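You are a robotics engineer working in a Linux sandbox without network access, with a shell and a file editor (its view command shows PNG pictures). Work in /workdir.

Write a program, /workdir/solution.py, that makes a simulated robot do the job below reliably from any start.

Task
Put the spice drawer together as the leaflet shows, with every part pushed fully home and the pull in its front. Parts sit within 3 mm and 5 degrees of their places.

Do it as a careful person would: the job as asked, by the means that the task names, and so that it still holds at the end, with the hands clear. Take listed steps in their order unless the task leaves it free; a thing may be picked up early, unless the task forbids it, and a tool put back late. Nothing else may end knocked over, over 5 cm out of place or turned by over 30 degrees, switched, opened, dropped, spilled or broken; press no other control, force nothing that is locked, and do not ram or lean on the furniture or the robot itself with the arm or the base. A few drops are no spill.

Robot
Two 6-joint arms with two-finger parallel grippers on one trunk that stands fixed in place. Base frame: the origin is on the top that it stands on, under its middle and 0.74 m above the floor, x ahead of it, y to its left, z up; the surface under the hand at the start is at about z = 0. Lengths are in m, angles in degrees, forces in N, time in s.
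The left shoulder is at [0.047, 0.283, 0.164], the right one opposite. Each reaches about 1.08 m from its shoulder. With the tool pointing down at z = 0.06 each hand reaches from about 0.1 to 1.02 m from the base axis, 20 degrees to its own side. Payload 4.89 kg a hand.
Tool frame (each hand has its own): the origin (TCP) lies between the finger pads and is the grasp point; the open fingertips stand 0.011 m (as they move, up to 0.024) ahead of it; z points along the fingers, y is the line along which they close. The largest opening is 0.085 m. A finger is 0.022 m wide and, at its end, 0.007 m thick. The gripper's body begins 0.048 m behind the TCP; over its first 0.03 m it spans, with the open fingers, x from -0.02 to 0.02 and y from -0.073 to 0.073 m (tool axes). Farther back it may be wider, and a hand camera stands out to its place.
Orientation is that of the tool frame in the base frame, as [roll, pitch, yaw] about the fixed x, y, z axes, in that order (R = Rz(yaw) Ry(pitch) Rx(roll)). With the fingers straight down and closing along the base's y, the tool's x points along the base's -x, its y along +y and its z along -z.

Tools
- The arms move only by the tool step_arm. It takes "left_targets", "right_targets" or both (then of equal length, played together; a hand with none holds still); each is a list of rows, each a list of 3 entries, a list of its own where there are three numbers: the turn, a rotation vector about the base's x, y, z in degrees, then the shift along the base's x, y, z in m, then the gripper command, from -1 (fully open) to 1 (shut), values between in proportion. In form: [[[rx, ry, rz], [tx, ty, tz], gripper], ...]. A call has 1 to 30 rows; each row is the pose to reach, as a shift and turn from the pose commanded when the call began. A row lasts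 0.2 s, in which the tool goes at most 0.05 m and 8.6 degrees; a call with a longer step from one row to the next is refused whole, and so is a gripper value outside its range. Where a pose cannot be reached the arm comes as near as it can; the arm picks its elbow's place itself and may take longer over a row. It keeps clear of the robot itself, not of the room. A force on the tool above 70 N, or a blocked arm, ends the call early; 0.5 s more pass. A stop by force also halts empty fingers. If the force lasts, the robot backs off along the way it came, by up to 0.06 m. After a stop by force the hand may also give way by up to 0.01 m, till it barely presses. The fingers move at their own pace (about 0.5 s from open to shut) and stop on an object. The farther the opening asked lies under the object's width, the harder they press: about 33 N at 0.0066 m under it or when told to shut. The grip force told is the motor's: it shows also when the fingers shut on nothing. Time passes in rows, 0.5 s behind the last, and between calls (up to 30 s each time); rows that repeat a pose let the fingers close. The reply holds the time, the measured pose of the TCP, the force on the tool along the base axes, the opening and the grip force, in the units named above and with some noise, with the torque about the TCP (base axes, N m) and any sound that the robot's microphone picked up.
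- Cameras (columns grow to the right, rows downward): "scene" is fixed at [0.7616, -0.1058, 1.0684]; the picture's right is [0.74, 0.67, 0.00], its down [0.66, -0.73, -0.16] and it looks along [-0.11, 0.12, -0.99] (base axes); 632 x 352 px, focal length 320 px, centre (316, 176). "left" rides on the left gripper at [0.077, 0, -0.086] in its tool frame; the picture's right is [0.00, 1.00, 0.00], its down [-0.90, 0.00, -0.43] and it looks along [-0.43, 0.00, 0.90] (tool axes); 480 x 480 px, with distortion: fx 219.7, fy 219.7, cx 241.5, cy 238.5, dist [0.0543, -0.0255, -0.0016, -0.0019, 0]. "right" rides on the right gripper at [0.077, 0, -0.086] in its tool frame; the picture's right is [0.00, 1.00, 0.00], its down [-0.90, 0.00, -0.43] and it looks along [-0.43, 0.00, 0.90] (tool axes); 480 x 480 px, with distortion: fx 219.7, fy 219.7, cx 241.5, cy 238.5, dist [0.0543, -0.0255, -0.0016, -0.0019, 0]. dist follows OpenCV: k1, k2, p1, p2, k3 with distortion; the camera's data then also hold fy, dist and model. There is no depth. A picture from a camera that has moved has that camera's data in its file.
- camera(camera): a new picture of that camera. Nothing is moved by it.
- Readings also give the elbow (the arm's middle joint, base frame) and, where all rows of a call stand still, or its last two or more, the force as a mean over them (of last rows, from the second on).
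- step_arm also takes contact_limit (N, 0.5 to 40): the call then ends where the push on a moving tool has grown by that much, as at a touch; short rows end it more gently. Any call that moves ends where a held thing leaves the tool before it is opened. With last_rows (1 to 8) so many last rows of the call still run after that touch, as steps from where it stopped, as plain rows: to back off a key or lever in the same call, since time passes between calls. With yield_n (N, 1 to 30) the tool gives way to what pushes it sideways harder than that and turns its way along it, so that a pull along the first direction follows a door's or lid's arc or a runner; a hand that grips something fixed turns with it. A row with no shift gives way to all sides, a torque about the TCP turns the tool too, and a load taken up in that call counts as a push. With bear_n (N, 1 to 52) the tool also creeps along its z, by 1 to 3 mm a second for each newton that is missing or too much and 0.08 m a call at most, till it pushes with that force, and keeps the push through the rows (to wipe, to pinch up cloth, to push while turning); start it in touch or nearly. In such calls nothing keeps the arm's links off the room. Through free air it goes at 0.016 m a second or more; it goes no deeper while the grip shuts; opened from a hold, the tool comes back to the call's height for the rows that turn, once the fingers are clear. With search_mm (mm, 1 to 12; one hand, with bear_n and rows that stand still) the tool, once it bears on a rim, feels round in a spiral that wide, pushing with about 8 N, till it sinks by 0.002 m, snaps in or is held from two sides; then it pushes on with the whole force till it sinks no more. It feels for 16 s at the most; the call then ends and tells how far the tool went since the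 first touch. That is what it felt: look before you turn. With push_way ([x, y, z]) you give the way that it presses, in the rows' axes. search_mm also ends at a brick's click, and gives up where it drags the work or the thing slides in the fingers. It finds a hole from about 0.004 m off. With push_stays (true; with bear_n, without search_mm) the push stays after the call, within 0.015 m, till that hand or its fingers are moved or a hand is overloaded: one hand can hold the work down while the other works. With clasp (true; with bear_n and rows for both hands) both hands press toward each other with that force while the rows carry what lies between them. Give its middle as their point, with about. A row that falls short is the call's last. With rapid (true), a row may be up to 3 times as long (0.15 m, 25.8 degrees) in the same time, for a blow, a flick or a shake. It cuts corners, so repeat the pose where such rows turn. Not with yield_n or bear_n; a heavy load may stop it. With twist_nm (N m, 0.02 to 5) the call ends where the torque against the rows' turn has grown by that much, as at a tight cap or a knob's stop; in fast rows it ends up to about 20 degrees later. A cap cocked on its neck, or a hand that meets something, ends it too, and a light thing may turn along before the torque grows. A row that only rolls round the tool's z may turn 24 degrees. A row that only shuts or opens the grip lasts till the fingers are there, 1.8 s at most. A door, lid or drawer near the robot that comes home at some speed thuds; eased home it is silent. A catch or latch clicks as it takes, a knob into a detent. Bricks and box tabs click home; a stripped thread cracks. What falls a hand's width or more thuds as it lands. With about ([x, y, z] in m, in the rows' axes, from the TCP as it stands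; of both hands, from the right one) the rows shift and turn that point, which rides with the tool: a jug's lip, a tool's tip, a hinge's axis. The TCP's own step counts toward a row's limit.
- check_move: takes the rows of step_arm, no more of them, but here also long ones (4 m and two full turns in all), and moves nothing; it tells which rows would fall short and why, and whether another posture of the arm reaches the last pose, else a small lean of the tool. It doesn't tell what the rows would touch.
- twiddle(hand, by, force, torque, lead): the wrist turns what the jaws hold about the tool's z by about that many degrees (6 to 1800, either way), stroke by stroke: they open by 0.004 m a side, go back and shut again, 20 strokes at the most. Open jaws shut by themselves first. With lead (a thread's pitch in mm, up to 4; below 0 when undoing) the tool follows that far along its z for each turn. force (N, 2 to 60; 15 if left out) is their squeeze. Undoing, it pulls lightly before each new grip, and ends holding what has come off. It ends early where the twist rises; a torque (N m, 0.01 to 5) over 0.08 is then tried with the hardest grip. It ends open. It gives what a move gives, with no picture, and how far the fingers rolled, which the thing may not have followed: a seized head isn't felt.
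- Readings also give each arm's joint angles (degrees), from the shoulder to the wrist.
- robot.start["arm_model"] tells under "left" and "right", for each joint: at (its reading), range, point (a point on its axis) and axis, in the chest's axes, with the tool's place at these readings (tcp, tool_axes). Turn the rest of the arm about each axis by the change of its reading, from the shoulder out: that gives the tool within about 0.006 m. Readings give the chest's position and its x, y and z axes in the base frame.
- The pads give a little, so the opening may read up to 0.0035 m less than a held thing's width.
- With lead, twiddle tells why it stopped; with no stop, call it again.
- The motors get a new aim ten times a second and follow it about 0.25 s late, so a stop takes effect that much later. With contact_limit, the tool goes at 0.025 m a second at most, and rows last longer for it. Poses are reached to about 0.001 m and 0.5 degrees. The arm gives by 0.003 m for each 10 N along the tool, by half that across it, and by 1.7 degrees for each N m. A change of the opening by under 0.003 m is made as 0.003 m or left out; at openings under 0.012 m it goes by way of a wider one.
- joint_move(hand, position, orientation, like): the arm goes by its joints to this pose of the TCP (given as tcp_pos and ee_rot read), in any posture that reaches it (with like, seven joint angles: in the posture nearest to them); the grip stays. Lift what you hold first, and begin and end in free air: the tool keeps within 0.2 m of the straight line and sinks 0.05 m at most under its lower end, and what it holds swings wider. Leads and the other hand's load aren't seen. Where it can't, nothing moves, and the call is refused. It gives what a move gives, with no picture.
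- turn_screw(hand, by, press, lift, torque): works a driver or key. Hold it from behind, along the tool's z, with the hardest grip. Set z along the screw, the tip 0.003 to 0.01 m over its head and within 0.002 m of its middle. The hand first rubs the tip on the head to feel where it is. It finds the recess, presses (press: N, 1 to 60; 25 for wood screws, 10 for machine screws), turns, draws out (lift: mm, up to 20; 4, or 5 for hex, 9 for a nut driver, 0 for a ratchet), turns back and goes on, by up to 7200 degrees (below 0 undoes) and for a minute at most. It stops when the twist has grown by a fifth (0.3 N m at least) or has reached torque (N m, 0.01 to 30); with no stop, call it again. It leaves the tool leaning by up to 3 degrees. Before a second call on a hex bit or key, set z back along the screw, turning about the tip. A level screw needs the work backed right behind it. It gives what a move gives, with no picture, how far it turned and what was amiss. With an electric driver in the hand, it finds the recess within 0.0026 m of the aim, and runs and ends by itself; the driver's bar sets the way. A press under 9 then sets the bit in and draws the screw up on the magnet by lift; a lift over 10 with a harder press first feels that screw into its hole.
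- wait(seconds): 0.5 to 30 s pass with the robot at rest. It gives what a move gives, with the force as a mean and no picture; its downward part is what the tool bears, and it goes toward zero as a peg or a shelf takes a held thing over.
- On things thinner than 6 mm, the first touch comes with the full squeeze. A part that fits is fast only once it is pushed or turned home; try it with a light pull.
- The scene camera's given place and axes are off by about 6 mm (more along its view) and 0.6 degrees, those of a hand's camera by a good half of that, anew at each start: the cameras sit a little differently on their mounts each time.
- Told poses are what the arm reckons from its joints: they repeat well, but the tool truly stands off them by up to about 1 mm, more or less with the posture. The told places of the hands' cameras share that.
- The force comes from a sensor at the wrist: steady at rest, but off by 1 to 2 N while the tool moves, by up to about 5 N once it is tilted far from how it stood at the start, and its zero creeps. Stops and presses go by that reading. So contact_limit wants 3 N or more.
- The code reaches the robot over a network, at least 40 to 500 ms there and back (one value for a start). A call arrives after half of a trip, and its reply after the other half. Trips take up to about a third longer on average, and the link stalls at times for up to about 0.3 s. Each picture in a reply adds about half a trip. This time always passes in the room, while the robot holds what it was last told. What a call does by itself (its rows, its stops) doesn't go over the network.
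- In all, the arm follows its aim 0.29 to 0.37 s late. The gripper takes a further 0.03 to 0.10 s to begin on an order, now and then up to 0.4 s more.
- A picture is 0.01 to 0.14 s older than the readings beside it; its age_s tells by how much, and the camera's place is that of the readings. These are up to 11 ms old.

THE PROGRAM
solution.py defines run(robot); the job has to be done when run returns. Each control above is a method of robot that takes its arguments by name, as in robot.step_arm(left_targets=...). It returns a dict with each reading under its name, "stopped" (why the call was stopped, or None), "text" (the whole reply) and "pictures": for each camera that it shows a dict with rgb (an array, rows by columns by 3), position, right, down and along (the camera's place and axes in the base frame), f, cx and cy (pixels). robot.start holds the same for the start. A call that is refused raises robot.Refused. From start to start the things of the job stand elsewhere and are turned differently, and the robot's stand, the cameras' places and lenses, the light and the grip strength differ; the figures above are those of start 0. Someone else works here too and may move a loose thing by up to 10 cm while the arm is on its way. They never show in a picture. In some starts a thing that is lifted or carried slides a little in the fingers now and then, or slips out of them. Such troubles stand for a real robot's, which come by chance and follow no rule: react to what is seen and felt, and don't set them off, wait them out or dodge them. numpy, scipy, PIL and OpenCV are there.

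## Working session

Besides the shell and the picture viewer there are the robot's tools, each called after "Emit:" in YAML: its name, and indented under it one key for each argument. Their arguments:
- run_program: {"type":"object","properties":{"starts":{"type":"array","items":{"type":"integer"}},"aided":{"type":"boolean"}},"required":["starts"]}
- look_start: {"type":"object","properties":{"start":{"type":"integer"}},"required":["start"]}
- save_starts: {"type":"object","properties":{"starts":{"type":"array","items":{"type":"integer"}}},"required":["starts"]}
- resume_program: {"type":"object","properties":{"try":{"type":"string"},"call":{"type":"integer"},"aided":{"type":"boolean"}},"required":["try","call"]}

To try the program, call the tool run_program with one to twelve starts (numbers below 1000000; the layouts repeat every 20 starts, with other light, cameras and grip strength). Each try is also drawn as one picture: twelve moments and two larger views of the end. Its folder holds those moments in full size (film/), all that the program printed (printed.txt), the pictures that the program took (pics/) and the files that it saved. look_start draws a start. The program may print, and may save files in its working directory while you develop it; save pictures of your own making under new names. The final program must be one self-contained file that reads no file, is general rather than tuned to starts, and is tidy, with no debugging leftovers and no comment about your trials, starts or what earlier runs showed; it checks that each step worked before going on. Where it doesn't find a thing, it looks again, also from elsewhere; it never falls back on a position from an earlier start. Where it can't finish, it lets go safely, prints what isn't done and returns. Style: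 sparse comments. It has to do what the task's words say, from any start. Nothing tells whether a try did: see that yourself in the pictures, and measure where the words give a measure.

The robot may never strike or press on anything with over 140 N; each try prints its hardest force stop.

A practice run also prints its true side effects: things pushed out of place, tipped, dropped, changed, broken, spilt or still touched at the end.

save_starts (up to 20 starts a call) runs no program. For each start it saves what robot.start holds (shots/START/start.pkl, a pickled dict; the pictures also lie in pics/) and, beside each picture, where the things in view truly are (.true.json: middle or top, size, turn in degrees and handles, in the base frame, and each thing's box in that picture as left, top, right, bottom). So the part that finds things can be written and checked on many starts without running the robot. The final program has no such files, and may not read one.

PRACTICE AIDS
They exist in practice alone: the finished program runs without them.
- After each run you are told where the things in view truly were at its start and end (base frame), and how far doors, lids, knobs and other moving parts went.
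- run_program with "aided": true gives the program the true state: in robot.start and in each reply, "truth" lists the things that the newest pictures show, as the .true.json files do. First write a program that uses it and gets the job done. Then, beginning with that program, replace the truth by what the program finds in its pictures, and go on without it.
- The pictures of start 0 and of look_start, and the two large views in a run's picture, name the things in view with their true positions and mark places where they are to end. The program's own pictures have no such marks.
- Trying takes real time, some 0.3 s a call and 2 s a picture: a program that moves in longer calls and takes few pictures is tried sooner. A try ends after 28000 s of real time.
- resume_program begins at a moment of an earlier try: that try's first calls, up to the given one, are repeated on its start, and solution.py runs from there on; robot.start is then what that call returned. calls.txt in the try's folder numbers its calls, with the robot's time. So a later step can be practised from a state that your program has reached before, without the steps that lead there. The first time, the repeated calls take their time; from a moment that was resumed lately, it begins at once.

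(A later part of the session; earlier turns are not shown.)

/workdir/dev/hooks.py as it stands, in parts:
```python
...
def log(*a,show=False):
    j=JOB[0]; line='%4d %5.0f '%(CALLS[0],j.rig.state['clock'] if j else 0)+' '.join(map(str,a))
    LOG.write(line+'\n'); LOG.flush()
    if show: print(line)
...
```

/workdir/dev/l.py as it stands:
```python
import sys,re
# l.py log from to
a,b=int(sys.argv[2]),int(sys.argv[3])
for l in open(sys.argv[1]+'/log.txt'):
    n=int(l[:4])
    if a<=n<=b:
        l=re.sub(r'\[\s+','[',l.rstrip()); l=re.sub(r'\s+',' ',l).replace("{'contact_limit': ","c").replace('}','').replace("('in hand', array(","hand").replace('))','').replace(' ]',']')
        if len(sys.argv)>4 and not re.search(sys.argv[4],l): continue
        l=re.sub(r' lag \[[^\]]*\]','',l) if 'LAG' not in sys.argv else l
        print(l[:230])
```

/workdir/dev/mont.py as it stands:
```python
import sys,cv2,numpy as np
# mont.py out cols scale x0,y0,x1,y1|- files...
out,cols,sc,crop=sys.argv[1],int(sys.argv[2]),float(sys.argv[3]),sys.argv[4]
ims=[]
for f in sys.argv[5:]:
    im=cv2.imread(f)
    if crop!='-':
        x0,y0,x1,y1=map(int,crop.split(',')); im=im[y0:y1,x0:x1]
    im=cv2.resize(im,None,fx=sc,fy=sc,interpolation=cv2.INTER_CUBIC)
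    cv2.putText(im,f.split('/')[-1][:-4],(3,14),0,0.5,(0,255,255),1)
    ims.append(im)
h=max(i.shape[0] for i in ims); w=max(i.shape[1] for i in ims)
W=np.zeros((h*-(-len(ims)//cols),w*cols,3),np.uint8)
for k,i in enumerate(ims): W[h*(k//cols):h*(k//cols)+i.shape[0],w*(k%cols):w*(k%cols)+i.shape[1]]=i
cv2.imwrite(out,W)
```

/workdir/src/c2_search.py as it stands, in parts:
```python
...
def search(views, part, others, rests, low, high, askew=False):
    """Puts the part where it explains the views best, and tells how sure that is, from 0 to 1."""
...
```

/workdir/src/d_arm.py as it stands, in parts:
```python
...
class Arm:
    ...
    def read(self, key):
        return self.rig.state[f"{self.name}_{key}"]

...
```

```bash
cd /workdir; python3 dev/l.py runs/043_start105 160 262 | grep -vE "^ ?[0-9]+ [0-9]+ (front|right side|left side) \[|l 1[5-9] at|r 1[5-9] at|l 10 at|r 10 at" | cut -c1-200 | head -90
```

```text
 160 381 r 2 at [438.2 -56. 150.2] F [0.7 -1.3 -0.2] M [0.15 0.05 0.05] w 0.0
 162 390 r 30 at [490.6 -355. 91.] F [-0.7 -0.2 0.2] M [0.04 -0.1 0.] w 72.5
 163 390 look 33 second slat 0.86/137
 163 390 second slat [-9.46 -301.43 18.05 0.09 0.37 177.93]
 164 391 r 1 at [489.1 -356.8 82.] F [-0.7 -0.5 0.1] M [0.09 -0.09 0.] w 72.5
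 165 394 r 10 c6 at [489. -356. 36.9] F [-1.3 -0.7 0.1] M [0.11 -0.2 0.] w 72.5
 166 396 r 1 at [489. -356.1 37.1] F [-1.3 -0.9 0.5] M [0.12 -0.19 0.01] w 48.0
 167 396 TRUE cedar bottom slat [489. -355. 38.] yaw 88.0 tilt 1
 167 397 r 2 at [489.1 -356.2 53.2] F [-0.2 -1.5 -1.] M [0.23 -0.03 -0.03] w 48.0 part [0.48 -300.71 19.78 0.1 0.15 177.17]
 168 397 TRUE cedar bottom slat [357. -59. 134.] yaw -89.0 tilt 1
 168 403 r 27 at [357.1 -58.1 150.3] F [-1.2 -0.2 -0.2] M [0.03 -0.19 -0.01] w 48.0 part [-127.76 -1.21 117.3 0.23 0.11 -0.03]
 169 403 TRUE cedar bottom slat [358. -58. 21.] yaw -89.0 tilt 1
 169 408 r 12 c15 at [357.7 -57.7 37.2] F [-0.5 -1.5 0.5] M [0.22 -0.07 0.] w 48.0 part [-127.25 -0.72 4.2 0.13 0.21 -0.03]
 170 413 l 20 at [455.5 44.8 108.9] F [0.5 0.7 2.2] M [0.03 0.09 -0.02] w 0.0
 172 413 look 34 front 0.77/25 | right side 0.80/160 | left side 0.79/431 | first slat 0.67/58 | second slat 0.65/247
 172 413 first slat [1.26 0.11 -0.01 -0.03 0.04 1.09]
 172 413 second slat hand[0.43, -0.28, -0.05, -0.55, -0.17, -0.02]
 173 418 l 14 at [624.9 -53.2 150.3] F [0.8 -0.9 -0.5] M [0.1 0.12 -0.01] w 0.0
 174 423 l 11 c15 at [603. -53.8 45.8] F [0.8 -0.8 -0.1] M [0.09 0.11 0.] w 0.0
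 175 425 l 6 at [593.6 -54.2 44.9] F [1.2 -0.8 -0.2] M [0.09 0.18 -0.01] w 0.0
 177 425 look 35 front 0.86/147 | right side 0.95/134 | left side 0.73/380 | first slat 0.86/60 | second slat 0.84/123
 177 425 first slat [0.41 0.12 0. -0.03 -0.01 0.03]
 177 425 second slat hand[0.52, -0.54, -0.2 , -0.89, -0.08, -0.23]
 178 425 TRUE cedar bottom slat [362. -56. 16.] yaw -92.0 tilt 1
 178 428 r 4 at [362. -55.1 31.6] F [-1.1 -1. -0.3] M [0.17 -0.18 0.01] w 48.0 part [-124.42 -0.52 -0.65 -0.02 -0.65 -2.93]
 179 428 TRUE right drawer side [485. 3. 35.] yaw 90.0 tilt 0
 179 428 TRUE cedar bottom slat [375. -56. 16.] yaw -89.0 tilt 1
 179 430 r 14 c9 at [374.4 -55.1 32.1] F [-1.7 -0.8 -0.6] M [0.09 -0.12 0.03] w 48.0 part [-112.06 -0.67 -0.17 -0. -0.45 -0.13] stopped in row 10 (right hand): the force on the tool changed by as much
 181 430 look 36 front 0.18/142 | right side 0.75/125 | left side 0.83/413 | first slat 0.31/71 | second slat 0.81/122
 181 430 first slat [0.78 0.12 -0. 0.02 0.01 0.27]
 181 430 second slat hand[0.72, -0.46, -0.46, -0.84, 0.04, -0.12]
 181 430 TROUBLE the drawer is not as it was
 181 430 SAVED s181
 181 430 INSTALL second slat 1
 182 433 l 3 at [617.4 -53.9 149.3] F [0.7 -0.9 -1.4] M [0.1 0.14 -0.03] w 0.0
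 185 440 r 3 c20 at [360.5 -55.2 32.] F [-0.7 -0.6 0.1] M [0.11 -0.09 0.01] w 48.0 part [-125.71 0.44 0.13 -0.08 -0.51 -0.42]
 186 440 TRUE cedar bottom slat [362. -56. 32.] yaw -89.0 tilt 1
 186 441 r 2 at [361.1 -54.9 47.9] F [-0.9 -0.4 -0.9] M [0.09 -0.12 -0.02] w 48.0 part [-125.09 0.71 16.03 -0.08 -0.51 -0.42]
 187 441 TRUE cedar bottom slat [361. -56. 114.] yaw -89.0 tilt 1
 187 441 TRUE cedar bottom slat [575. -355. 21.] yaw 92.0 tilt 0
 187 443 r 6 at [360.8 -55.2 130.] F [-1.3 -1. -1.9] M [0.16 -0.21 -0.02] w 48.0 part [-125.36 0.32 98.13 -0.08 -0.41 -0.42]
 188 444 r 1 at [359.2 -54.9 150.1] F [-0.7 0.2 -0.6] M [-0.02 -0.1 -0.02] w 48.0 part [-126.91 0.62 118.23 -0.08 -0.51 -0.42]
 189 444 TRUE cedar bottom slat [537. -54. 17.] yaw -91.0 tilt 0
 190 445 TRUE cedar bottom slat [490. -356. 70.] yaw -92.0 tilt 1
 190 448 r 12 at [489.4 -355.6 85.8] F [-0.8 0.1 0.4] M [0. -0.12 0.01] w 48.0 part [-2.82 -302.53 53.48 -0.09 -0.31 -2.72]
 191 449 r 1 at [489.7 -355.2 89.9] F [-1.4 -0.4 -0.1] M [0.08 -0.2 -0.01] w 48.0 part [-2.54 -302.11 57.58 0.02 -0.21 -2.72]
 192 449 TRUE cedar bottom slat [490. -356. 21.] yaw -92.0 tilt 1
 192 452 r 15 c4 at [489.7 -355.1 37.2] F [-0.4 -1. 1.6] M [0.16 -0.06 0.] w 48.0 part [-2.58 -301.95 4.88 0.02 -0.21 -2.72] stopped in row 15 (right hand): the force on the tool changed by as much as
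 193 454 r 1 at [489.6 -355.1 37.1] F [-0.8 -0.6 0.4] M [0.1 -0.12 -0.01] w 51.5
 194 455 r 1 at [489.6 -355.1 37.1] F [-0.6 -0.7 0.2] M [0.11 -0.09 0.] w 60.5
 195 456 r 3 at [487.6 -355.4 149.9] F [-0.7 -1.1 -1.3] M [0.18 -0.09 -0.02] w 60.5
 198 462 l 1 at [330.2 239.6 639.4] F [0.7 -0.8 -1.1] M [0.11 0.09 0.01] w 0.0
 221 513 look 45 front 0.88/427 | right side 0.87/737 | left side 0.83/751 | first slat 0.72/126
 221 513 first slat [-0.15 0.01 -0.02 -0.04 -0.01 0.83]
 225 521 look 46 front 0.97/93 | right side 0.92/440 | left side 0.88/223 | first slat 0.83/66
 225 521 first slat [0.16 -0.26 0. -0.03 0.01 1.12]
 226 525 r 9 c6 at [432.2 -107.2 71.1] F [-1. -0.8 0.4] M [0.14 -0.14 0.] w 30.0
 227 526 r 1 at [432.2 -107.2 71.2] F [-1.3 -0.9 0.7] M [0.1 -0.19 -0.01] w 10.1
 228 527 r 1 at [432.1 -107.2 71.1] F [-1.2 -0.8 0.5] M [0.12 -0.17 -0.01] w 26.1
 229 528 r 3 at [432.3 -107.3 130.8] F [-0.9 -1.1 -0.9] M [0.17 -0.12 -0.03] w 26.1
 230 533 l 20 at [589.6 19.1 138.7] F [0.4 0.2 1.5] M [0.03 0.06 -0.01] w 0.0
 232 533 look 47 front 0.96/290 | right side 0.95/486 | left side 0.96/583 | first slat 0.74/119
 232 533 first slat [-1.46 -0.29 -0.02 0.02 -0.01 0.96]
 232 533 CHOOSE second slat right [-0. 0. 18.6 -127.28 127.28 -0.] 48 24 False strain 0
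 235 543 look 48 second slat 0.86/137
 235 543 second slat [-9.4 -302.25 18.07 0.07 0.41 178.29]
 236 544 r 1 at [488.6 -357. 81.5] F [-1.1 -1.2 0.3] M [0.19 -0.16 0.02] w 72.2
 237 547 r 10 c6 at [488.9 -357.2 37.3] F [-1.1 -0.4 0.5] M [0.08 -0.17 -0.01] w 72.2
 238 549 r 1 at [489.1 -357.2 37.4] F [-0.7 -0.5 3.3] M [0.09 -0.06 -0.02] w 48.0
 239 549 TRUE cedar bottom slat [489. -356. 37.] yaw -91.0 tilt 0
 239 550 r 2 at [488.9 -357.3 53.3] F [0.2 -1.1 -0.6] M [0.18 0.04 -0.02] w 48.0 part [12.75 -305.92 19.25 0.06 -0.09 -179.31]
 240 550 TRUE cedar bottom slat [362. -49. 134.] yaw 88.0 tilt 1
 240 556 r 27 at [362. -48.7 149.7] F [0.1 -1.3 -0.7] M [0.22 -0.01 0.] w 48.0 part [-127.01 -3.43 116.33 0.4 0.26 -0.11]
 241 556 TRUE cedar bottom slat [362. -49. 21.] yaw 88.0 tilt 0
 241 562 r 12 c15 at [361.8 -48.2 36.9] F [-0.9 -0.6 0.1] M [0.1 -0.13 -0.01] w 48.0 part [-127.12 -2.8 3.53 0.11 -0.14 0.29]
 242 566 l 20 at [465.8 50.9 109.] F [0.2 0.8 1.8] M [0. 0.04 0.] w 0.0
 244 566 look 49 front 0.77/28 | right side 0.87/168 | left side 0.73/446 | first slat 0.51/77 | second slat 0.93/247
 244 566 first slat [-1.22 -0.2 -0.03 -0.01 0.03 0.65]
 244 566 second slat hand[-0.41, -0.2 , -0.02, -0.23, 0.41, -0.1]
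 245 571 l 14 at [627.9 -57.1 150.2] F [-0.2 -0.6 -0.8] M [0.04 0. -0.02] w 0.0
 246 576 l 11 c15 at [605.8 -55.7 46.1] F [0.5 -1.1 0.] M [0.14 0.07 -0.04] w 0.0
 247 578 l 6 at [597.2 -55.7 46.] F [0.7 -0.3 -1.1] M [0.03 0.12 0.] w 0.0
 249 578 look 50 front 0.86/146 | right side 0.96/136 | left side 0.81/379 | first slat 0.94/63 | second slat 0.96/129
 249 578 first slat [-0.95 -0.19 0.01 0.02 0. 0.92]
 249 578 second slat hand[-0.26, -0.26, -0.07, -0.35, 0.38, -0.1]
 250 578 TRUE cedar bottom slat [575. -355. 21.] yaw 92.0 tilt 0
 250 581 r 4 at [364.8 -47.2 31.8] F [-0.3 -0.8 0.9] M [0.15 -0.04 0.] w 48.0 part [-125.19 -2.36 -0.39 0.16 -0.59 -3.63]
 251 581 TRUE left drawer side [488. -110. 35.] yaw 90.0 tilt 0
 251 581 TRUE cedar bottom slat [381. -49. 16.] yaw 87.0 tilt 1
 251 584 r 16 c9 at [380.4 -48.5 32.2] F [-1.9 -0.6 0.3] M [0.05 -0.1 -0.1] w 48.0 part [-109.69 -2.95 -0.01 0.38 -0.19 -0.73] stopped in row 14 (right hand): the force on the tool changed by as much 
```

```bash
cd /workdir; python3 dev/l.py runs/043_start107 72 104 "TRUE|search|CHOOSE|first slat|c6| 1 at|TROUBLE" | cut -c1-200;python3 dev/l.py runs/043_start109 72 104 "TRUE|search|CHOOSE|first slat|c6| 1 at|TROUBLE" | cut -c1-200; python3 dev/l.py runs/043_start108 72 130 "TRUE|search|CHOOSE|TROUBLE" | cut -c1-200
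```

```text
 72 177 TRUE cedar bottom slat [540. -255. 37.] yaw 88.0 tilt 0
 72 178 FORCED DROP first slat row 7 12 roll 0 [464.44 -87.89 150. -126.6 127.96 0.]
 73 178 TRUE cedar bottom slat [514. -115. 12.] yaw 88.0 tilt 180
 73 181 TROUBLE the first slat slipped out of the fingers
 73 181 INSTALL first slat 1
 91 221 search first slat 0.78 [-36.46 -159.33 7.27 -5.99 -2.13 177.68] mid [513.48 -114.29 10.31]
 96 263 CHOOSE first slat right [0. -0. 25.47 -127.28 127.28 -0.] 48 9 False strain 0
 99 273 look 25 first slat 0.77/137
 99 273 first slat [-35.75 -158.11 7.26 1.41 -3.86 -2.08]
 100 274 r 1 at [507.7 -114.2 76.5] F [-0.3 -0.5 0.1] M [0.07 -0.05 0.] w 57.5
 101 277 r 11 c6 at [510.8 -112.8 31.9] F [-0.1 -0.1 -0.3] M [0.02 -0.03 -0.01] w 57.5
 102 277 TRUE cedar bottom slat [533. -115. 12.] yaw 86.0 tilt 180
 102 279 r 1 at [510. -112.2 38.7] F [-7.3 0.6 17.1] M [-0.04 0.09 -0.09] w 0.0
 103 281 r 1 at [509.9 -112.3 39.] F [0.1 -0.4 -0.8] M [0.06 0.01 -0.03] w 16.0
 103 281 TROUBLE the fingers did not close on the first slat
 103 281 INSTALL first slat 2
 72 172 TRUE cedar bottom slat [541. -255. 37.] yaw 88.0 tilt 0
 72 173 FORCED DROP first slat row 5 12 roll 0 [495.67 -154.67 150. -125.98 128.57 -0.]
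 73 173 TRUE cedar bottom slat [508. -183. 18.] yaw 90.0 tilt 6
 73 176 TROUBLE the first slat slipped out of the fingers
 73 176 INSTALL first slat 1
 91 214 search first slat 0.80 [-42.02 -228.9 14.88 3.58 10.3 179.33] mid [507.82 -184.19 18.07]
 96 246 CHOOSE first slat right [0. -0. 18.6 -127.28 127.28 0.] 48 24 False strain 0
 99 256 look 25 first slat 0.90/137
 99 256 first slat [-43.62 -227.6 15. -6.57 2.24 -0.26]
 100 258 r 1 at [511. -174.6 79.8] F [0.6 -0.8 -0.3] M [0.11 0.05 -0.03] w 72.3
 101 258 TRUE cedar bottom slat [543. -97. 12.] yaw 92.0 tilt 0
 101 261 r 11 c6 at [509.1 -180.4 34.6] F [0.4 -0.1 0.2] M [0.01 0.04 -0.02] w 72.3
 102 262 r 1 at [508.9 -180.2 34.5] F [0.1 -1. 0.3] M [0.16 -0.02 0.] w 0.0
 103 263 r 1 at [508.9 -180. 35.1] F [0.4 -0.2 1.2] M [0.1 0. -0.01] w 16.1
 103 263 TROUBLE the fingers did not close on the first slat
 103 263 INSTALL first slat 2
 72 173 TRUE cedar bottom slat [540. -255. 36.] yaw 88.0 tilt 0
 73 174 TRUE cedar bottom slat [440. -59. 41.] yaw 88.0 tilt 30
 73 178 TROUBLE the first slat slipped out of the fingers
 91 218 search first slat 0.43 [-97.81 -305.47 8.89 0.04 0.01 -176.98] mid [452.92 -260.53 11.88]
 109 278 search first slat 0.44 [222.95 -276.65 -0.05 0.02 -0. -179.98] mid [773.67 -231.53 2.8]
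 127 348 search first slat 0.43 [77.25 -305.02 8.95 -0. -0.03 2.13] mid [627.98 -259.98 11.87]
 127 348 TROUBLE the first slat can't be found
```

```bash
cd /workdir; for r in runs/039* runs/04*; do n=$(grep -c "'contact_limit': 9}" $r/log.txt); m=$(grep "'contact_limit': 9}" $r/log.txt | grep -c "stopped in"); echo -n "$(basename $r):$n/$m "; done; echo; python3 dev/l.py runs/043_start105 177 181 | cut -c1-200;  python3 dev/l.py runs/043_start105 249 253 | cut -c1-200; grep INSTALL runs/043_start109/log.txt runs/043_start105/log.txt | cut -c6-; python3 dev/mont.py v/m.jpg 2 0.8 - runs/043_start105/v035_left.jpg runs/043_start105/v035_right.jpg runs/043_start105/v036_left.jpg runs/043_start105/v036_right.jpg
```

```text
039_start100:0/0 039_start101:3/3 040_start102:3/0 040_start103:3/0 041_start102:0/0 042_start106:0/0 042_start112:3/2 043_start105:5/2 043_start107:3/0 043_start108:0/0 043_start109:3/0 
 177 425 look 35 front 0.86/147 | right side 0.95/134 | left side 0.73/380 | first slat 0.86/60 | second slat 0.84/123
 177 425 front [67.51 0.6 8.98 0. -0.03 0.68]
 177 425 right side [0. 0.06 -0. 0.15 0.01 0.14]
 177 425 left side [0.17 -0.94 0.02 -0.15 0.06 0.09]
 177 425 first slat [0.41 0.12 0. -0.03 -0.01 0.03]
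 177 425 second slat hand[0.52, -0.54, -0.2 , -0.89, -0.08, -0.23]
 178 425 TRUE cedar bottom slat [362. -56. 16.] yaw -92.0 tilt 1
 178 428 r 4 at [362. -55.1 31.6] F [-1.1 -1. -0.3] M [0.17 -0.18 0.01] w 48.0 part [-124.42 -0.52 -0.65 -0.02 -0.65 -2.93]
 179 428 TRUE right drawer side [485. 3. 35.] yaw 90.0 tilt 0
 179 428 TRUE cedar bottom slat [375. -56. 16.] yaw -89.0 tilt 1
 179 430 r 14 c9 at [374.4 -55.1 32.1] F [-1.7 -0.8 -0.6] M [0.09 -0.12 0.03] w 48.0 part [-112.06 -0.67 -0.17 -0. -0.45 -0.13] stopped in row 10 (right hand): the force on the tool changed by as much
 181 430 look 36 front 0.18/142 | right side 0.75/125 | left side 0.83/413 | first slat 0.31/71 | second slat 0.81/122
 181 430 front [67.87 1.29 8.98 -0.08 -0.02 1.14]
 181 430 right side [-0.01 -1.19 -0.02 0.23 -0.01 -1.47]
 181 430 left side [-0.1 -1.74 0.03 -0.12 0.03 -0.46]
 181 430 first slat [0.78 0.12 -0. 0.02 0.01 0.27]
 181 430 second slat hand[0.72, -0.46, -0.46, -0.84, 0.04, -0.12]
 181 430 TROUBLE the drawer is not as it was
 181 430 SAVED s181
 181 430 INSTALL second slat 1
 249 578 look 50 front 0.86/146 | right side 0.96/136 | left side 0.81/379 | first slat 0.94/63 | second slat 0.96/129
 249 578 front [71.04 0.07 8.98 0. -0.03 -2.4]
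 249 578 right side [-0. -0.08 -0. 0.09 0.01 0.87]
 249 578 left side [-0.23 -1.11 0.04 -0.15 0.07 0.39]
 249 578 first slat [-0.95 -0.19 0.01 0.02 0. 0.92]
 249 578 second slat hand[-0.26, -0.26, -0.07, -0.35, 0.38, -0.1]
 250 578 TRUE cedar bottom slat [575. -355. 21.] yaw 92.0 tilt 0
 250 581 r 4 at [364.8 -47.2 31.8] F [-0.3 -0.8 0.9] M [0.15 -0.04 0.] w 48.0 part [-125.19 -2.36 -0.39 0.16 -0.59 -3.63]
 251 581 TRUE left drawer side [488. -110. 35.] yaw 90.0 tilt 0
 251 581 TRUE cedar bottom slat [381. -49. 16.] yaw 87.0 tilt 1
 251 584 r 16 c9 at [380.4 -48.5 32.2] F [-1.9 -0.6 0.3] M [0.05 -0.1 -0.1] w 48.0 part [-109.69 -2.95 -0.01 0.38 -0.19 -0.73] stopped in row 14 (right hand): the force on the tool changed by as much 
 253 584 look 51 front 0.81/125 | right side 0.35/130 | left side 0.81/356 | first slat 0.99/66 | second slat 0.91/130
 253 584 front [75.33 1.06 8.99 -0. -0.05 0.76]
 253 584 right side [-0.29 0.59 0.02 -0.06 -0. -0.12]
 253 584 left side [-0.01 -1.04 0.02 -0.12 0.04 -1.17]
 253 584 first slat [-0.92 -0.19 0. -0.01 0.02 0.18]
 253 584 second slat hand[-0.2 , -0.31, -0.05, -0.46, 0.28, -0.05]
 253 584 TROUBLE the drawer is not as it was
 253 584 SAVED s253
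 253 584 INSTALL second slat 2
043_start109/log.txt:  23    56 INSTALL right side 0
043_start109/log.txt:  44   117 INSTALL left side 0
043_start109/log.txt:  65   155 INSTALL first slat 0
043_start109/log.txt:  73   176 INSTALL first slat 1
043_start109/log.txt: 103   263 INSTALL first slat 2
043_start109/log.txt: 157   407 INSTALL second slat 0
043_start109/log.txt: 193   479 INSTALL third slat 0
043_start109/log.txt: 226   544 INSTALL back 0
043_start109/log.txt: 246   581 INSTALL long divider 0
043_start109/log.txt: 268   625 INSTALL short divider 0
043_start109/log.txt: 398   798 INSTALL pull 0
043_start109/log.txt: 419   841 INSTALL pull 1
043_start105/log.txt:  23    57 INSTALL right side 0
043_start105/log.txt:  44   118 INSTALL left side 0
043_start105/log.txt:  71   165 INSTALL first slat 0
043_start105/log.txt:  79   185 INSTALL first slat 1
043_start105/log.txt: 156   372 INSTALL second slat 0
043_start105/log.txt: 181   430 INSTALL second slat 1
043_start105/log.txt: 253   584 INSTALL second slat 2
043_start105/log.txt: 341   766 INSTALL third slat 0
043_start105/log.txt: 379   847 INSTALL back 0
043_start105/log.txt: 413   911 INSTALL long divider 0
043_start105/log.txt: 434   953 INSTALL short divider 0
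043_start105/log.txt: 466  1006 INSTALL pull 0
043_start105/log.txt: 487  1047 INSTALL pull 1
```

View /workdir/v/m.jpg

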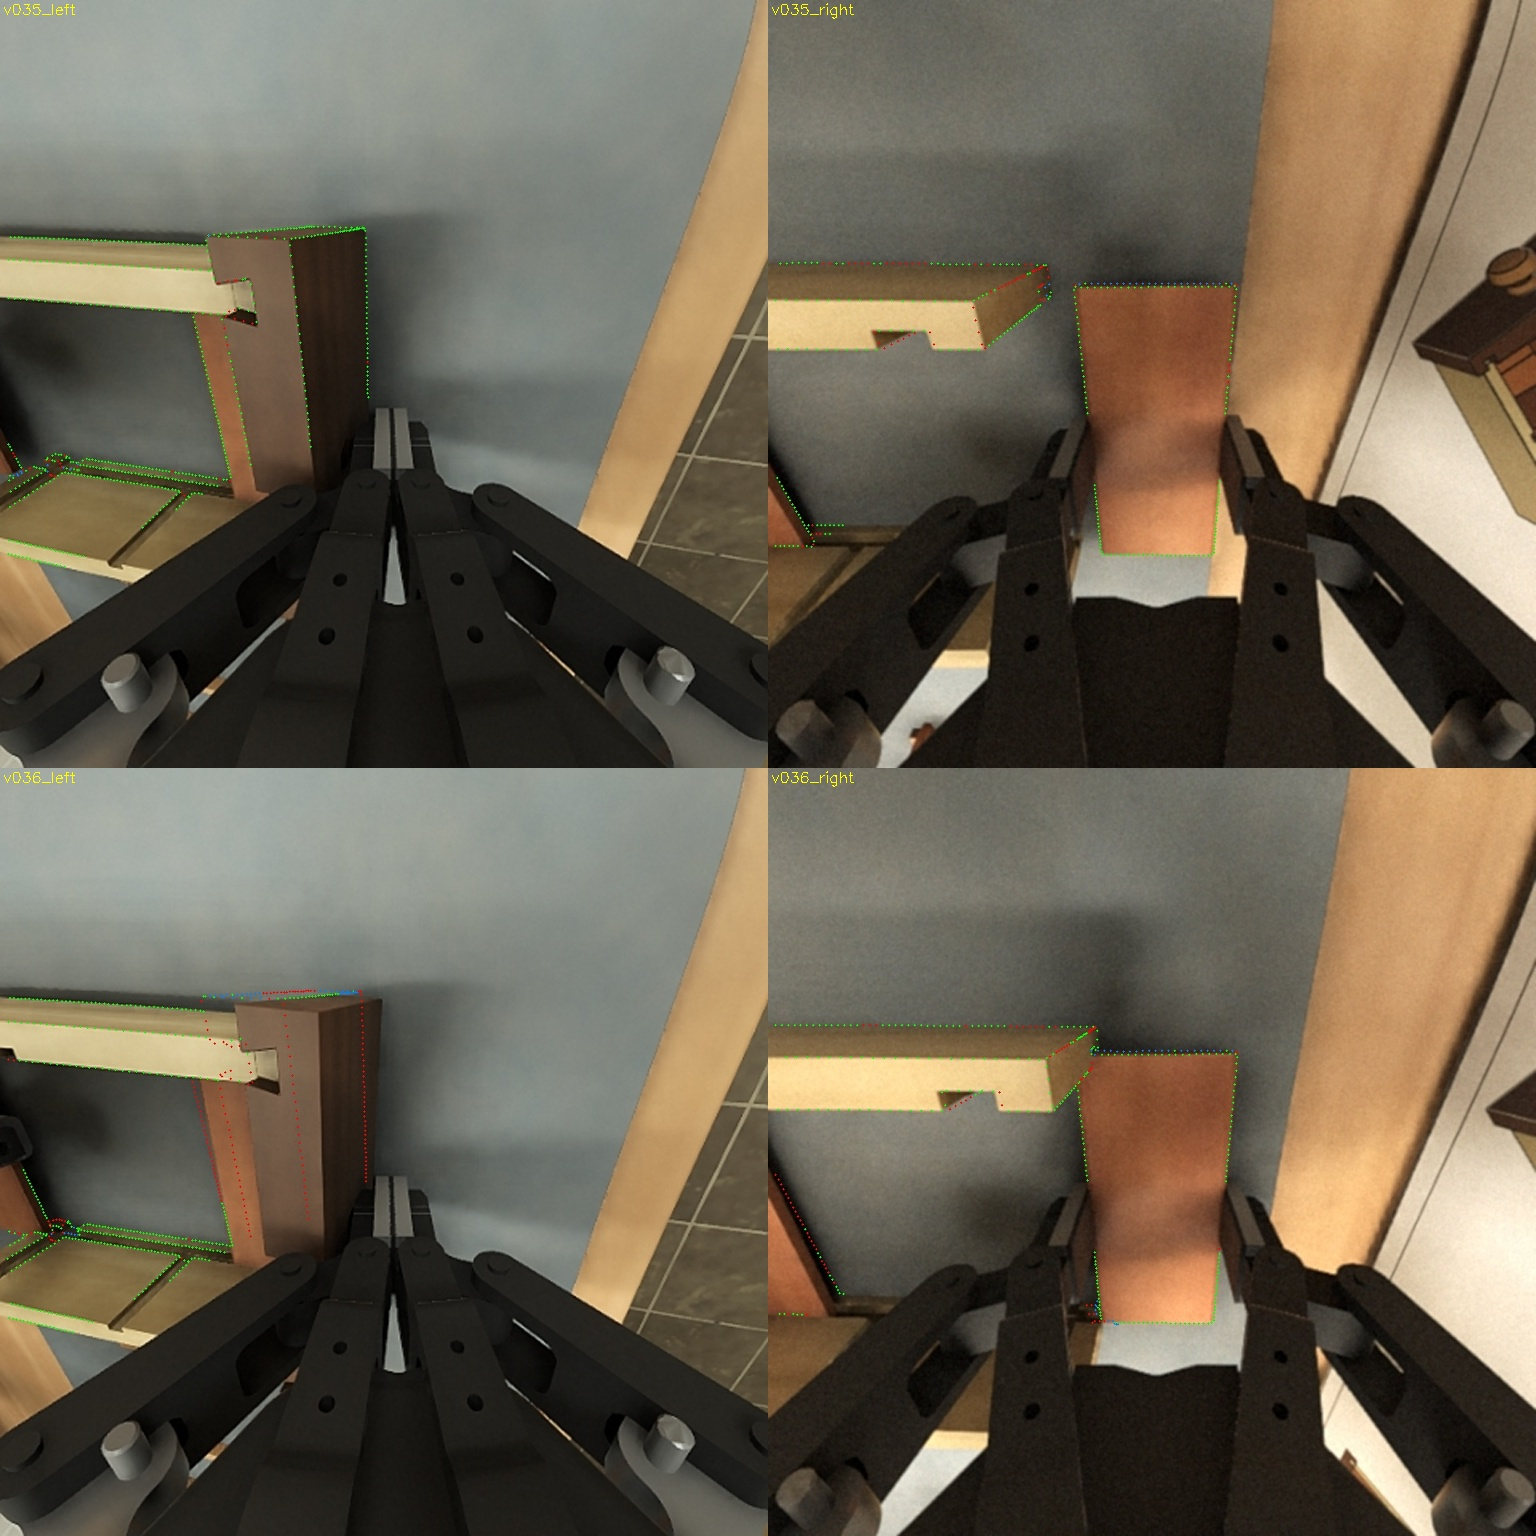

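```bash
cd /workdir; cat > /tmp/q.py <<'EOF'
import glob,re,numpy as np
for r in sorted(glob.glob('runs/03[3-9]*')+glob.glob('runs/04*')):
    L=open(r+'/log.txt').read().split('\n'); out=[]
    for i,l in enumerate(L):
        if "'contact_limit': 9}" in l:
            n=int(l[:4]); t=[x for x in L[i-12:i] if 'TRUE cedar' in x and int(x[:4]) in (n-1,n)]
            zs=[re.search(r'\[(.*)\].*tilt (\d+)',x) for x in t]; zs=[(m.group(1).split()[2][:-1],m.group(2)) for m in zs if float(m.group(1).split()[2])<20]
            prev=[x for x in L[i-12:i] if x[:4]=='%4d'%(n-1) and ' part [' in x][0]
            e=np.array(re.search(r'part \[(.*?)\]',prev).group(1).split(),float); e2=np.array(re.search(r'part \[(.*?)\]',l).group(1).split(),float)
            out.append('%s%s e%.1f/%.1f'%('STOP ' if 'stopped in' in l else '',','.join('%s/%s'%z for z in zs),e[2],e2[2]))
    if out: print(r[5:],' | '.join(out))
EOF
python3 /tmp/q.py
```

```text
033_start61 17/0 e0.2/0.6 | 17/1 e0.0/0.9 | 17/1 e-0.7/0.2
033_start64 17/0 e0.6/-0.1 | 17/0,17/1 e-0.3/0.1 | 17/1,17/1 e-0.2/-0.3
033_start66 17/0 e-0.5/-0.0 | 18/0 e0.4/0.5 | 17/0,17/0 e0.1/0.3
033_start70 16/1,17/1 e-0.8/0.4 | 16/0,17/0 e0.0/0.5 |  e-0.2/0.6
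033_start72 16/0,17/0 e-0.4/0.5 | 17/0,18/1 e-0.3/0.4 | 17/1 e0.8/0.6
033_start74 17/0,17/0 e0.2/0.2 | 17/1,17/1 e0.8/0.7 |  e-0.1/0.0
035_start79 17/1,17/0 e0.1/-0.0 | 17/0 e-0.2/-0.1 | 17/0,17/0 e-0.1/0.3
035_start81 17/0 e0.6/-0.2 | 17/0 e0.6/-0.3 | 17/0 e-0.6/-0.1
035_start84 18/1 e0.7/0.6 | 17/0 e0.6/-0.1 | 17/0 e0.4/-0.1
038_start104 17/1,17/0 e0.8/0.7 | 16/1,17/0 e-0.3/0.5 |  e0.4/0.6 |  e0.0/0.8
038_start86 17/1,17/0 e0.5/0.4 | 17/0 e0.6/0.5 |  e0.2/0.3
038_start87 17/0,17/0 e0.0/0.4 | 17/1,17/1 e-0.0/0.0 |  e-0.5/0.2
038_start92 17/0 e-0.0/0.3 | 17/1 e-0.2/0.2 |  e0.4/0.6
039_start101 STOP 17/4,17/4 e0.2/0.1 | STOP  e0.6/0.1 | STOP 18/3 e1.1/1.1
040_start102 17/0 e0.3/0.4 | 16/1,17/1 e-0.6/0.5 | 17/0 e-0.2/0.3
040_start103 16/1,17/0 e-0.1/0.8 | 17/0 e0.1/1.0 | 17/0,17/0 e0.1/0.4
042_start112 17/0,17/0 e-0.2/0.3 | STOP 16/1,16/1 e0.3/0.0 | STOP 17/0,18/3 e0.6/0.5
043_start105 17/1,17/1 e0.1/0.4 | STOP 16/1,16/1 e-0.7/-0.2 | STOP 16/1 e-0.4/-0.0 | 17/0 e0.5/1.0 | 16/0,17/0 e-0.5/0.5
043_start107 17/180 e0.2/0.6 | 17/1 e-0.0/0.1 |  e-0.2/-0.1
043_start109 17/0,17/0 e0.3/0.4 | 17/1,17/1 e-0.0/0.8 | 17/1,17/0 e0.5/-0.3
```

```bash
cd /workdir; python3 dev/l.py runs/043_start109 272 398 | grep -vE "slat \[|^ ?[0-9]+ [0-9]+ (front|right side|left side) \[| 1 at | 2 at " | sed -e 's/ M \[[^]]*\]//' -e 's/ stopped in row.*/ STOP/' -e 's/ w 5...*part/ /' | cut -c1-150 | head -100
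```

```text
 273 639 l 10 c6 at [560.2 314.3 41.4] F [0.6 -0.3 1.1] w 29.9
 275 640 TRUE short cherry divider [560. 335. 43.] yaw 91.0 tilt 0
 276 641 TRUE short cherry divider [538. 44. 108.] yaw -89.0 tilt 4
 276 647 l 28 at [537.7 66. 125.9] F [0.8 -0.9 0.9] w 6.0 part [-1.85 -0.38 73.37 -0.25 -0.26 0.09]
 277 652 r 21 at [656.7 -55.8 118.9] F [-0.2 -0.9 0.7] w 0.0
 279 652 look 58 front 0.87/450 | right side 0.92/487 | left side 0.86/238 | first slat 0.78/57 | second slat 0.97/18 | third slat 0.00/18 | back 0.94
 279 652 back [0.31 0.89 -0.01 0. -0.07 -0.11]
 279 652 long divider [0.25 0.12 0.06 -0.03 -0.16 -0.11]
 279 652 short divider hand[-0.71, -0.16, 0.2 , 0.06, 5.35, 0.21]
 280 652 TRUE short cherry divider [538. 44. 80.] yaw -90.0 tilt 0
 280 656 l 10 c5 at [538.2 67. 96.1] F [0.3 -1.1 0.7] w 6.0 part [0.08 0.25 43.27 0.59 -0.24 -0.17]
 281 658 l 5 c5 at [537.8 67. 89.7] F [0.4 -0.1 1.2] w 6.0 part [-0.3 0.23 36.87 0.59 -0.24 -0.17]
 282 658 TRUE short cherry divider [538. 44. 57.] yaw -90.0 tilt 0
 282 660 l 7 c5 at [537.9 67. 73.2] F [0.7 -0.3 1.1] w 6.0 part [-0.14 0.18 20.37 0.59 -0.24 -0.17]
 283 662 l 5 c5 at [537.9 67. 71.3] F [0.6 0. 0.3] w 6.0 part [-0.14 0.18 18.47 0.59 -0.24 -0.17] STOP
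 286 664 TRUE short cherry divider [538. 44. 64.] yaw -90.0 tilt 0
 286 665 l 3 at [538.1 67.1 79.9] F [1. -0.9 0.1] w 6.0 part [0.03 0.3 27.07 0.59 -0.24 -0.17]
 288 665 look 59 front 0.90/469 | right side 0.96/428 | left side 0.95/186 | first slat 0.55/34 | second slat 0.37/38 | third slat 0.21/14 | back 0.94
 288 665 back [0.09 0.72 0.01 0. -0.08 0.01]
 288 665 long divider [0. 0.08 0.09 -0.09 0.05 -0.19]
 288 665 short divider hand[-0.39, -0.08, 0.58, -0.13, 5.35, 0.31]
 289 668 l 6 c5 at [538.1 67.4 72.9] F [0.8 -0.4 0.7] w 6.0 part [-0.09 0.72 20.24 -0.01 -0.25 0.3]
 290 669 l 5 c5 at [537.9 67. 71.] F [0.6 -0.2 1.7] w 6.0 part [-0.29 0.32 18.34 -0.01 -0.25 0.3] STOP
 293 673 l 5 c5 at [538.2 67.3 73.3] F [0.6 -0.3 0.2] w 6.0 part [0.01 0.62 20.64 -0.01 -0.25 0.3]
 294 674 l 5 c5 at [538. 67.2 71.1] F [0.9 -0.5 1.] w 6.0 part [-0.18 0.52 18.44 -0.01 -0.25 0.3] STOP
 297 678 l 5 c5 at [537.8 66.2 73.] F [0.8 0.3 0.6] w 6.0 part [-0.39 -0.76 20.54 -0.51 -0.26 0.3]
 298 679 l 5 c5 at [537.8 66. 71.1] F [0.4 0. 1.8] w 6.0 part [-0.39 -0.96 18.64 -0.51 -0.26 0.3] STOP
 301 682 l 5 c5 at [538.7 67. 72.8] F [0.3 -0.8 1.] w 6.0 part [0.07 0.2 20.22 -0.22 0.54 0.33]
 302 684 l 5 c5 at [538.9 66.9 71.2] F [0.6 0.1 1.1] w 6.0 part [0.27 0.1 18.62 -0.22 0.54 0.33] STOP
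 305 687 l 5 c5 at [537.2 67.2 72.6] F [1.5 -0.9 0.6] w 6.0 part [-0.8 0.14 20.21 -0.71 -0.56 0.33]
 306 688 l 5 c5 at [537.3 67.2 71.2] F [0.9 -0.2 1.3] w 6.0 part [-0.64 0.13 18.81 -0.71 -0.66 0.34] STOP
 309 692 l 3 at [537.3 67.1 79.2] F [0.9 -0.7 -0.1] w 6.0 part [-0.72 0.04 26.81 -0.71 -0.56 0.33]
 311 692 look 60 front 0.90/466 | right side 0.94/425 | left side 0.95/180 | first slat 0.97/17 | second slat 0.47/21 | third slat 0.07/13 | back 0.93
 311 692 back [-0.49 2.11 -0.05 0. -0.08 -0.06]
 311 692 long divider [0.82 0.54 0.09 -0.09 -0.04 -0.77]
 311 692 short divider hand[-0.25, -0.07, 0.82, -0.14, 5.45, 0.35]
 312 695 l 6 c5 at [537.2 67.2 72.6] F [0.5 -0.8 0.3] w 6.0 part [-0.52 1.17 19.72 -0.66 -0.76 0.21]
 313 696 l 5 c5 at [537.1 66.9 71.] F [0.2 -0.5 1.1] w 6.0 part [-0.62 0.87 18.12 -0.66 -0.76 0.21] STOP
 316 700 l 5 c5 at [537.3 66.8 72.7] F [0.8 -0.6 0.8] w 6.0 part [-0.43 1.28 19.47 0.24 -0.75 0.2]
 317 701 l 5 c5 at [537.1 67. 71.4] F [0.3 -0.8 1.3] w 6.0 part [-0.66 1.43 18.2 0.14 -0.75 0.11] STOP
 320 705 l 5 c5 at [537.1 65.6 72.7] F [0.7 0.1 0.4] w 6.0 part [-0.51 -0.09 19.59 -0.05 -1.05 0.13]
 321 706 l 5 c5 at [537.2 65.9 71.2] F [0.2 -0.2 1.5] w 6.0 part [-0.34 0.15 18.13 -0.15 -1.15 0.14] STOP
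 324 710 l 5 c5 at [537.9 66.5 72.9] F [0.5 -0.6 0.4] w 6.0 part [-0.08 0.57 19.94 -0.46 -0.36 0.17]
 325 711 l 5 c5 at [537.8 66.7 70.8] F [0.9 -0.3 1.4] w 6.0 part [-0.17 0.71 17.88 -0.56 -0.36 0.17] STOP
 328 715 l 5 c5 at [537.2 67.4 73.] F [1.8 -0.5 0.5] w 6.0 part [-0.95 1.25 20.2 -0.86 -0.06 0.14]
 329 716 l 5 c5 at [536.9 66.8 70.8] F [1.5 -0.4 1.3] w 6.0 part [-1.31 0.65 18. -0.86 0.04 0.13] STOP
 332 720 l 5 c5 at [538. 66.6 72.8] F [-0.5 -0.3 0.4] w 6.0 part [-0.02 1.07 19.57 0.24 -0.35 0.07]
 333 721 l 5 c5 at [537.9 66.5 71.4] F [-0.1 -0.3 1.3] w 6.0 part [-0.02 0.97 18.17 0.24 -0.45 0.18] STOP
 336 724 l 5 c5 at [537.6 66.3 73.] F [1.7 -0.3 0.4] w 6.0 part [-0.57 0.54 19.92 -0.16 -0.06 0.14]
 337 726 l 5 c5 at [537. 65.6 71.1] F [1.1 0.4 1.3] w 6.0 part [-1.17 -0.15 18.02 -0.16 -0.06 0.14] STOP
 340 729 l 5 c5 at [537.7 66.2 73.] F [-0.6 -0.7 0.5] w 6.0 part [-0.47 0.44 19.92 -0.16 -0.06 0.14]
 341 730 l 5 c5 at [538.1 65.7 71.4] F [0.9 -0.2 1.3] w 6.0 part [-0.07 -0.01 18.29 -0.06 -0.06 0.14] STOP
 344 734 l 5 c5 at [537.2 67.2 73.4] F [1.9 -0.8 0.8] w 6.0 part [-1.14 1.68 20.17 0.24 0.24 0.11]
 345 735 l 5 c5 at [537.2 67. 71.3] F [1.1 0.1 1.3] w 6.0 part [-1.13 1.53 18.03 0.34 0.24 0.11] STOP
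 348 738 l 3 at [537. 67.2 80.2] F [0.5 -0.5 0.1] w 6.0 part [-1.42 1.75 26.93 0.34 0.34 0.1]
 350 738 look 61 front 0.88/462 | right side 0.92/427 | left side 0.98/188 | first slat 0.84/21 | second slat 0.62/22 | third slat 0.00/13 | back 0.93
 350 738 back [-0.54 3.23 -0.02 -0. -0.06 -0.02]
 350 738 long divider [1.54 0.59 0.1 -0.08 -0.02 -1.19]
 350 738 short divider hand[-0.17, -0.03, 0.87, -0.27, 5.6 , 0.37]
 351 742 l 6 c5 at [536.8 65.9 72.9] F [0.1 -0.4 1.] w 6.0 part [-0.87 1.41 19.6 0.45 0.24 0.1]
 352 743 l 5 c5 at [537.1 65.5 71.3] F [0.7 -0.5 1.9] w 6.0 part [-0.58 0.94 18.04 0.35 0.24 0.1] STOP
 355 747 l 5 c5 at [537.1 67.1 72.8] F [0.7 -0.8 0.7] w 6.0 part [-0.3 2.37 19.65 0.05 -0.16 0.14]
 356 748 l 5 c5 at [537. 67.3 71.2] F [1.3 -0.7 1.6] w 6.0 part [-0.39 2.57 18.05 0.05 -0.16 0.14] STOP
 359 752 l 5 c5 at [536.8 65.9 73.] F [0.7 -0.5 0.8] w 6.0 part [-0.69 0.78 20.13 -0.65 -0.06 0.13]
 360 753 l 5 c5 at [536.9 66. 71.] F [0.6 -0.6 1.5] w 6.0 part [-0.58 0.87 18.13 -0.65 -0.06 0.13] STOP
 363 756 l 5 c5 at [537.8 66.2 72.8] F [-0.3 0. 0.1] w 6.0 part [-0.11 1.51 19.62 0.15 0.64 0.06]
 364 758 l 5 c5 at [538.2 65.9 71.4] F [0.1 -0.3 0.9] w 6.0 part [0.33 1.14 18.27 0.05 0.64 0.16] STOP
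 367 761 l 5 c5 at [536. 65.8 72.9] F [2. -0.7 0.3] w 6.0 part [-1.13 1.45 19.52 0.66 -0.65 0.18]
 368 763 l 5 c5 at [536.1 66. 71.4] F [1.2 0. 1.4] w 6.0 part [-1.12 1.64 18.02 0.66 -0.55 0.07] STOP
 371 766 l 5 c5 at [537.4 67.1 72.9] F [0. -0.3 0.6] w 6.0 part [-0.42 2.19 19.88 -0.25 0.54 0.07]
 372 767 l 5 c5 at [537.7 67.1 71.] F [0.2 -0.5 1.2] w 6.0 part [-0.12 2.12 18.02 -0.35 0.54 0.07] STOP
 375 771 l 5 c5 at [536.3 66.2 72.9] F [1.8 -0.4 1.4] w 6.0 part [-1.24 1.21 19.95 -0.45 0.04 0.12]
 376 772 l 5 c5 at [536.2 65.8 71.] F [0.6 0.1 1.4] w 6.0 part [-1.4 0.8 18.05 -0.45 0.14 0.11] STOP
 379 776 l 5 c5 at [537.9 66.1 73.] F [-0.5 -0.5 0.6] w 6.0 part [0.05 0.89 20.18 -0.75 0.53 0.06]
 380 777 l 5 c5 at [537.7 66.1 70.9] F [-0.2 -0.7 1.8] w 6.0 part [-0.14 0.83 18.12 -0.85 0.53 0.06] STOP
 383 781 l 5 c5 at [535.9 66.7 73.6] F [1. -0.1 0.8] w 6.0 part [-1.63 1.89 20.53 -0.15 0.04 0.12]
 384 782 l 5 c5 at [535.9 66.8 71.] F [-0.1 -0.1 1.6] w 6.0 part [-1.68 1.98 17.93 -0.15 0.14 0.11] STOP
 387 786 l 5 c5 at [537.1 68.2 72.7] F [-0.4 -0.7 0.] w 6.0 part [-0.3 3.13 19.79 -0.55 -0.16 0.04]
 388 787 l 5 c5 at [537.1 68.1 70.8] F [0.4 -0.6 1.3] w 6.0 part [-0.24 3.02 17.89 -0.55 -0.26 0.05] STOP
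 391 789 TRUE ash drawer back [460. 39. 35.] yaw 92.0 tilt 0
 391 790 l 5 c5 at [537.1 65.1 72.9] F [0.5 -0.6 0.8] w 6.0 part [-0.53 0.2 19.88 -0.25 0.14 0.11]
 392 792 l 5 c5 at [537. 65.2 68.] F [0.1 -0.8 0.6] w 6.0 part [-0.65 0.35 14.94 -0.15 0.14 0.01]
 393 792 TRUE short cherry divider [537. 42. 40.] yaw -88.0 tilt 1
 393 794 l 4 c12 at [537. 65. 55.1] F [0.5 -0.6 1.] w 6.0 part [-0.62 0.11 2.04 -0.15 0.14 0.01]
 394 795 l 5 at [537.1 65.2 53.9] F [-0.6 -0.5 3.9] w 6.0 part [-0.45 0.42 0.76 0.05 0.04 0.02]
 396 798 l 5 at [537.3 65.2 112.9] F [0.8 -0.5 0.2] w 16.1
 398 798 look 62 front 0.89/489 | right side 0.91/467 | left side 0.94/256 | first slat 0.81/33 | second slat 0.99/33 | third slat 0.68/40 | back 0.59
 398 798 back [-0.3 2.83 -0.01 -0. -0.05 -0.12]
 398 798 long divider [-0.5 0.56 0.11 -0.09 -0.08 0.18]
 398 798 short divider [-0.38 0.56 -0.09 -0.04 -0.07 -0.06]
 398 798 SAVED s398
 398 798 INSTALL pull 0
```

```bash
cd /workdir; python3 dev/l.py runs/043_start109 279 288 "look|front \[|side \[|TRUE" | cut -c1-260; python3 - <<'EOF'
import cv2,numpy as np
ims=[cv2.imread('runs/043_start109/v059_%s.jpg'%s) for s in ('left','right')]
cv2.imwrite('v/m.jpg',np.hstack([cv2.resize(ims[0][330:960,200:760],None,fx=1.4,fy=1.4),cv2.resize(ims[1][130:760,200:800],None,fx=1.4,fy=1.4)]))
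EOF
```

```text
 279 652 look 58 front 0.87/450 | right side 0.92/487 | left side 0.86/238 | first slat 0.78/57 | second slat 0.97/18 | third slat 0.00/18 | back 0.94/118 | long divider 0.91/339 | short divider 0.85/254
 279 652 front [70.87 -0.05 9.02 0.03 0.06 0.37]
 279 652 right side [0.11 0. 0.02 -0.09 0. -0.34]
 279 652 left side [0.06 0.12 -0. -0.2 -0.03 -0.14]
 280 652 TRUE short cherry divider [538. 44. 80.] yaw -90.0 tilt 0
 282 658 TRUE short cherry divider [538. 44. 57.] yaw -90.0 tilt 0
 286 664 TRUE short cherry divider [538. 44. 64.] yaw -90.0 tilt 0
 288 665 look 59 front 0.90/469 | right side 0.96/428 | left side 0.95/186 | first slat 0.55/34 | second slat 0.37/38 | third slat 0.21/14 | back 0.94/93 | long divider 0.91/260 | short divider 0.85/187
 288 665 front [71.12 0.03 8.98 0.02 0.05 0.35]
 288 665 right side [-0.4 -0.07 0.02 -0.12 0. -0.38]
 288 665 left side [-0.25 -0.13 0.03 -0.19 0.03 0.01]
```

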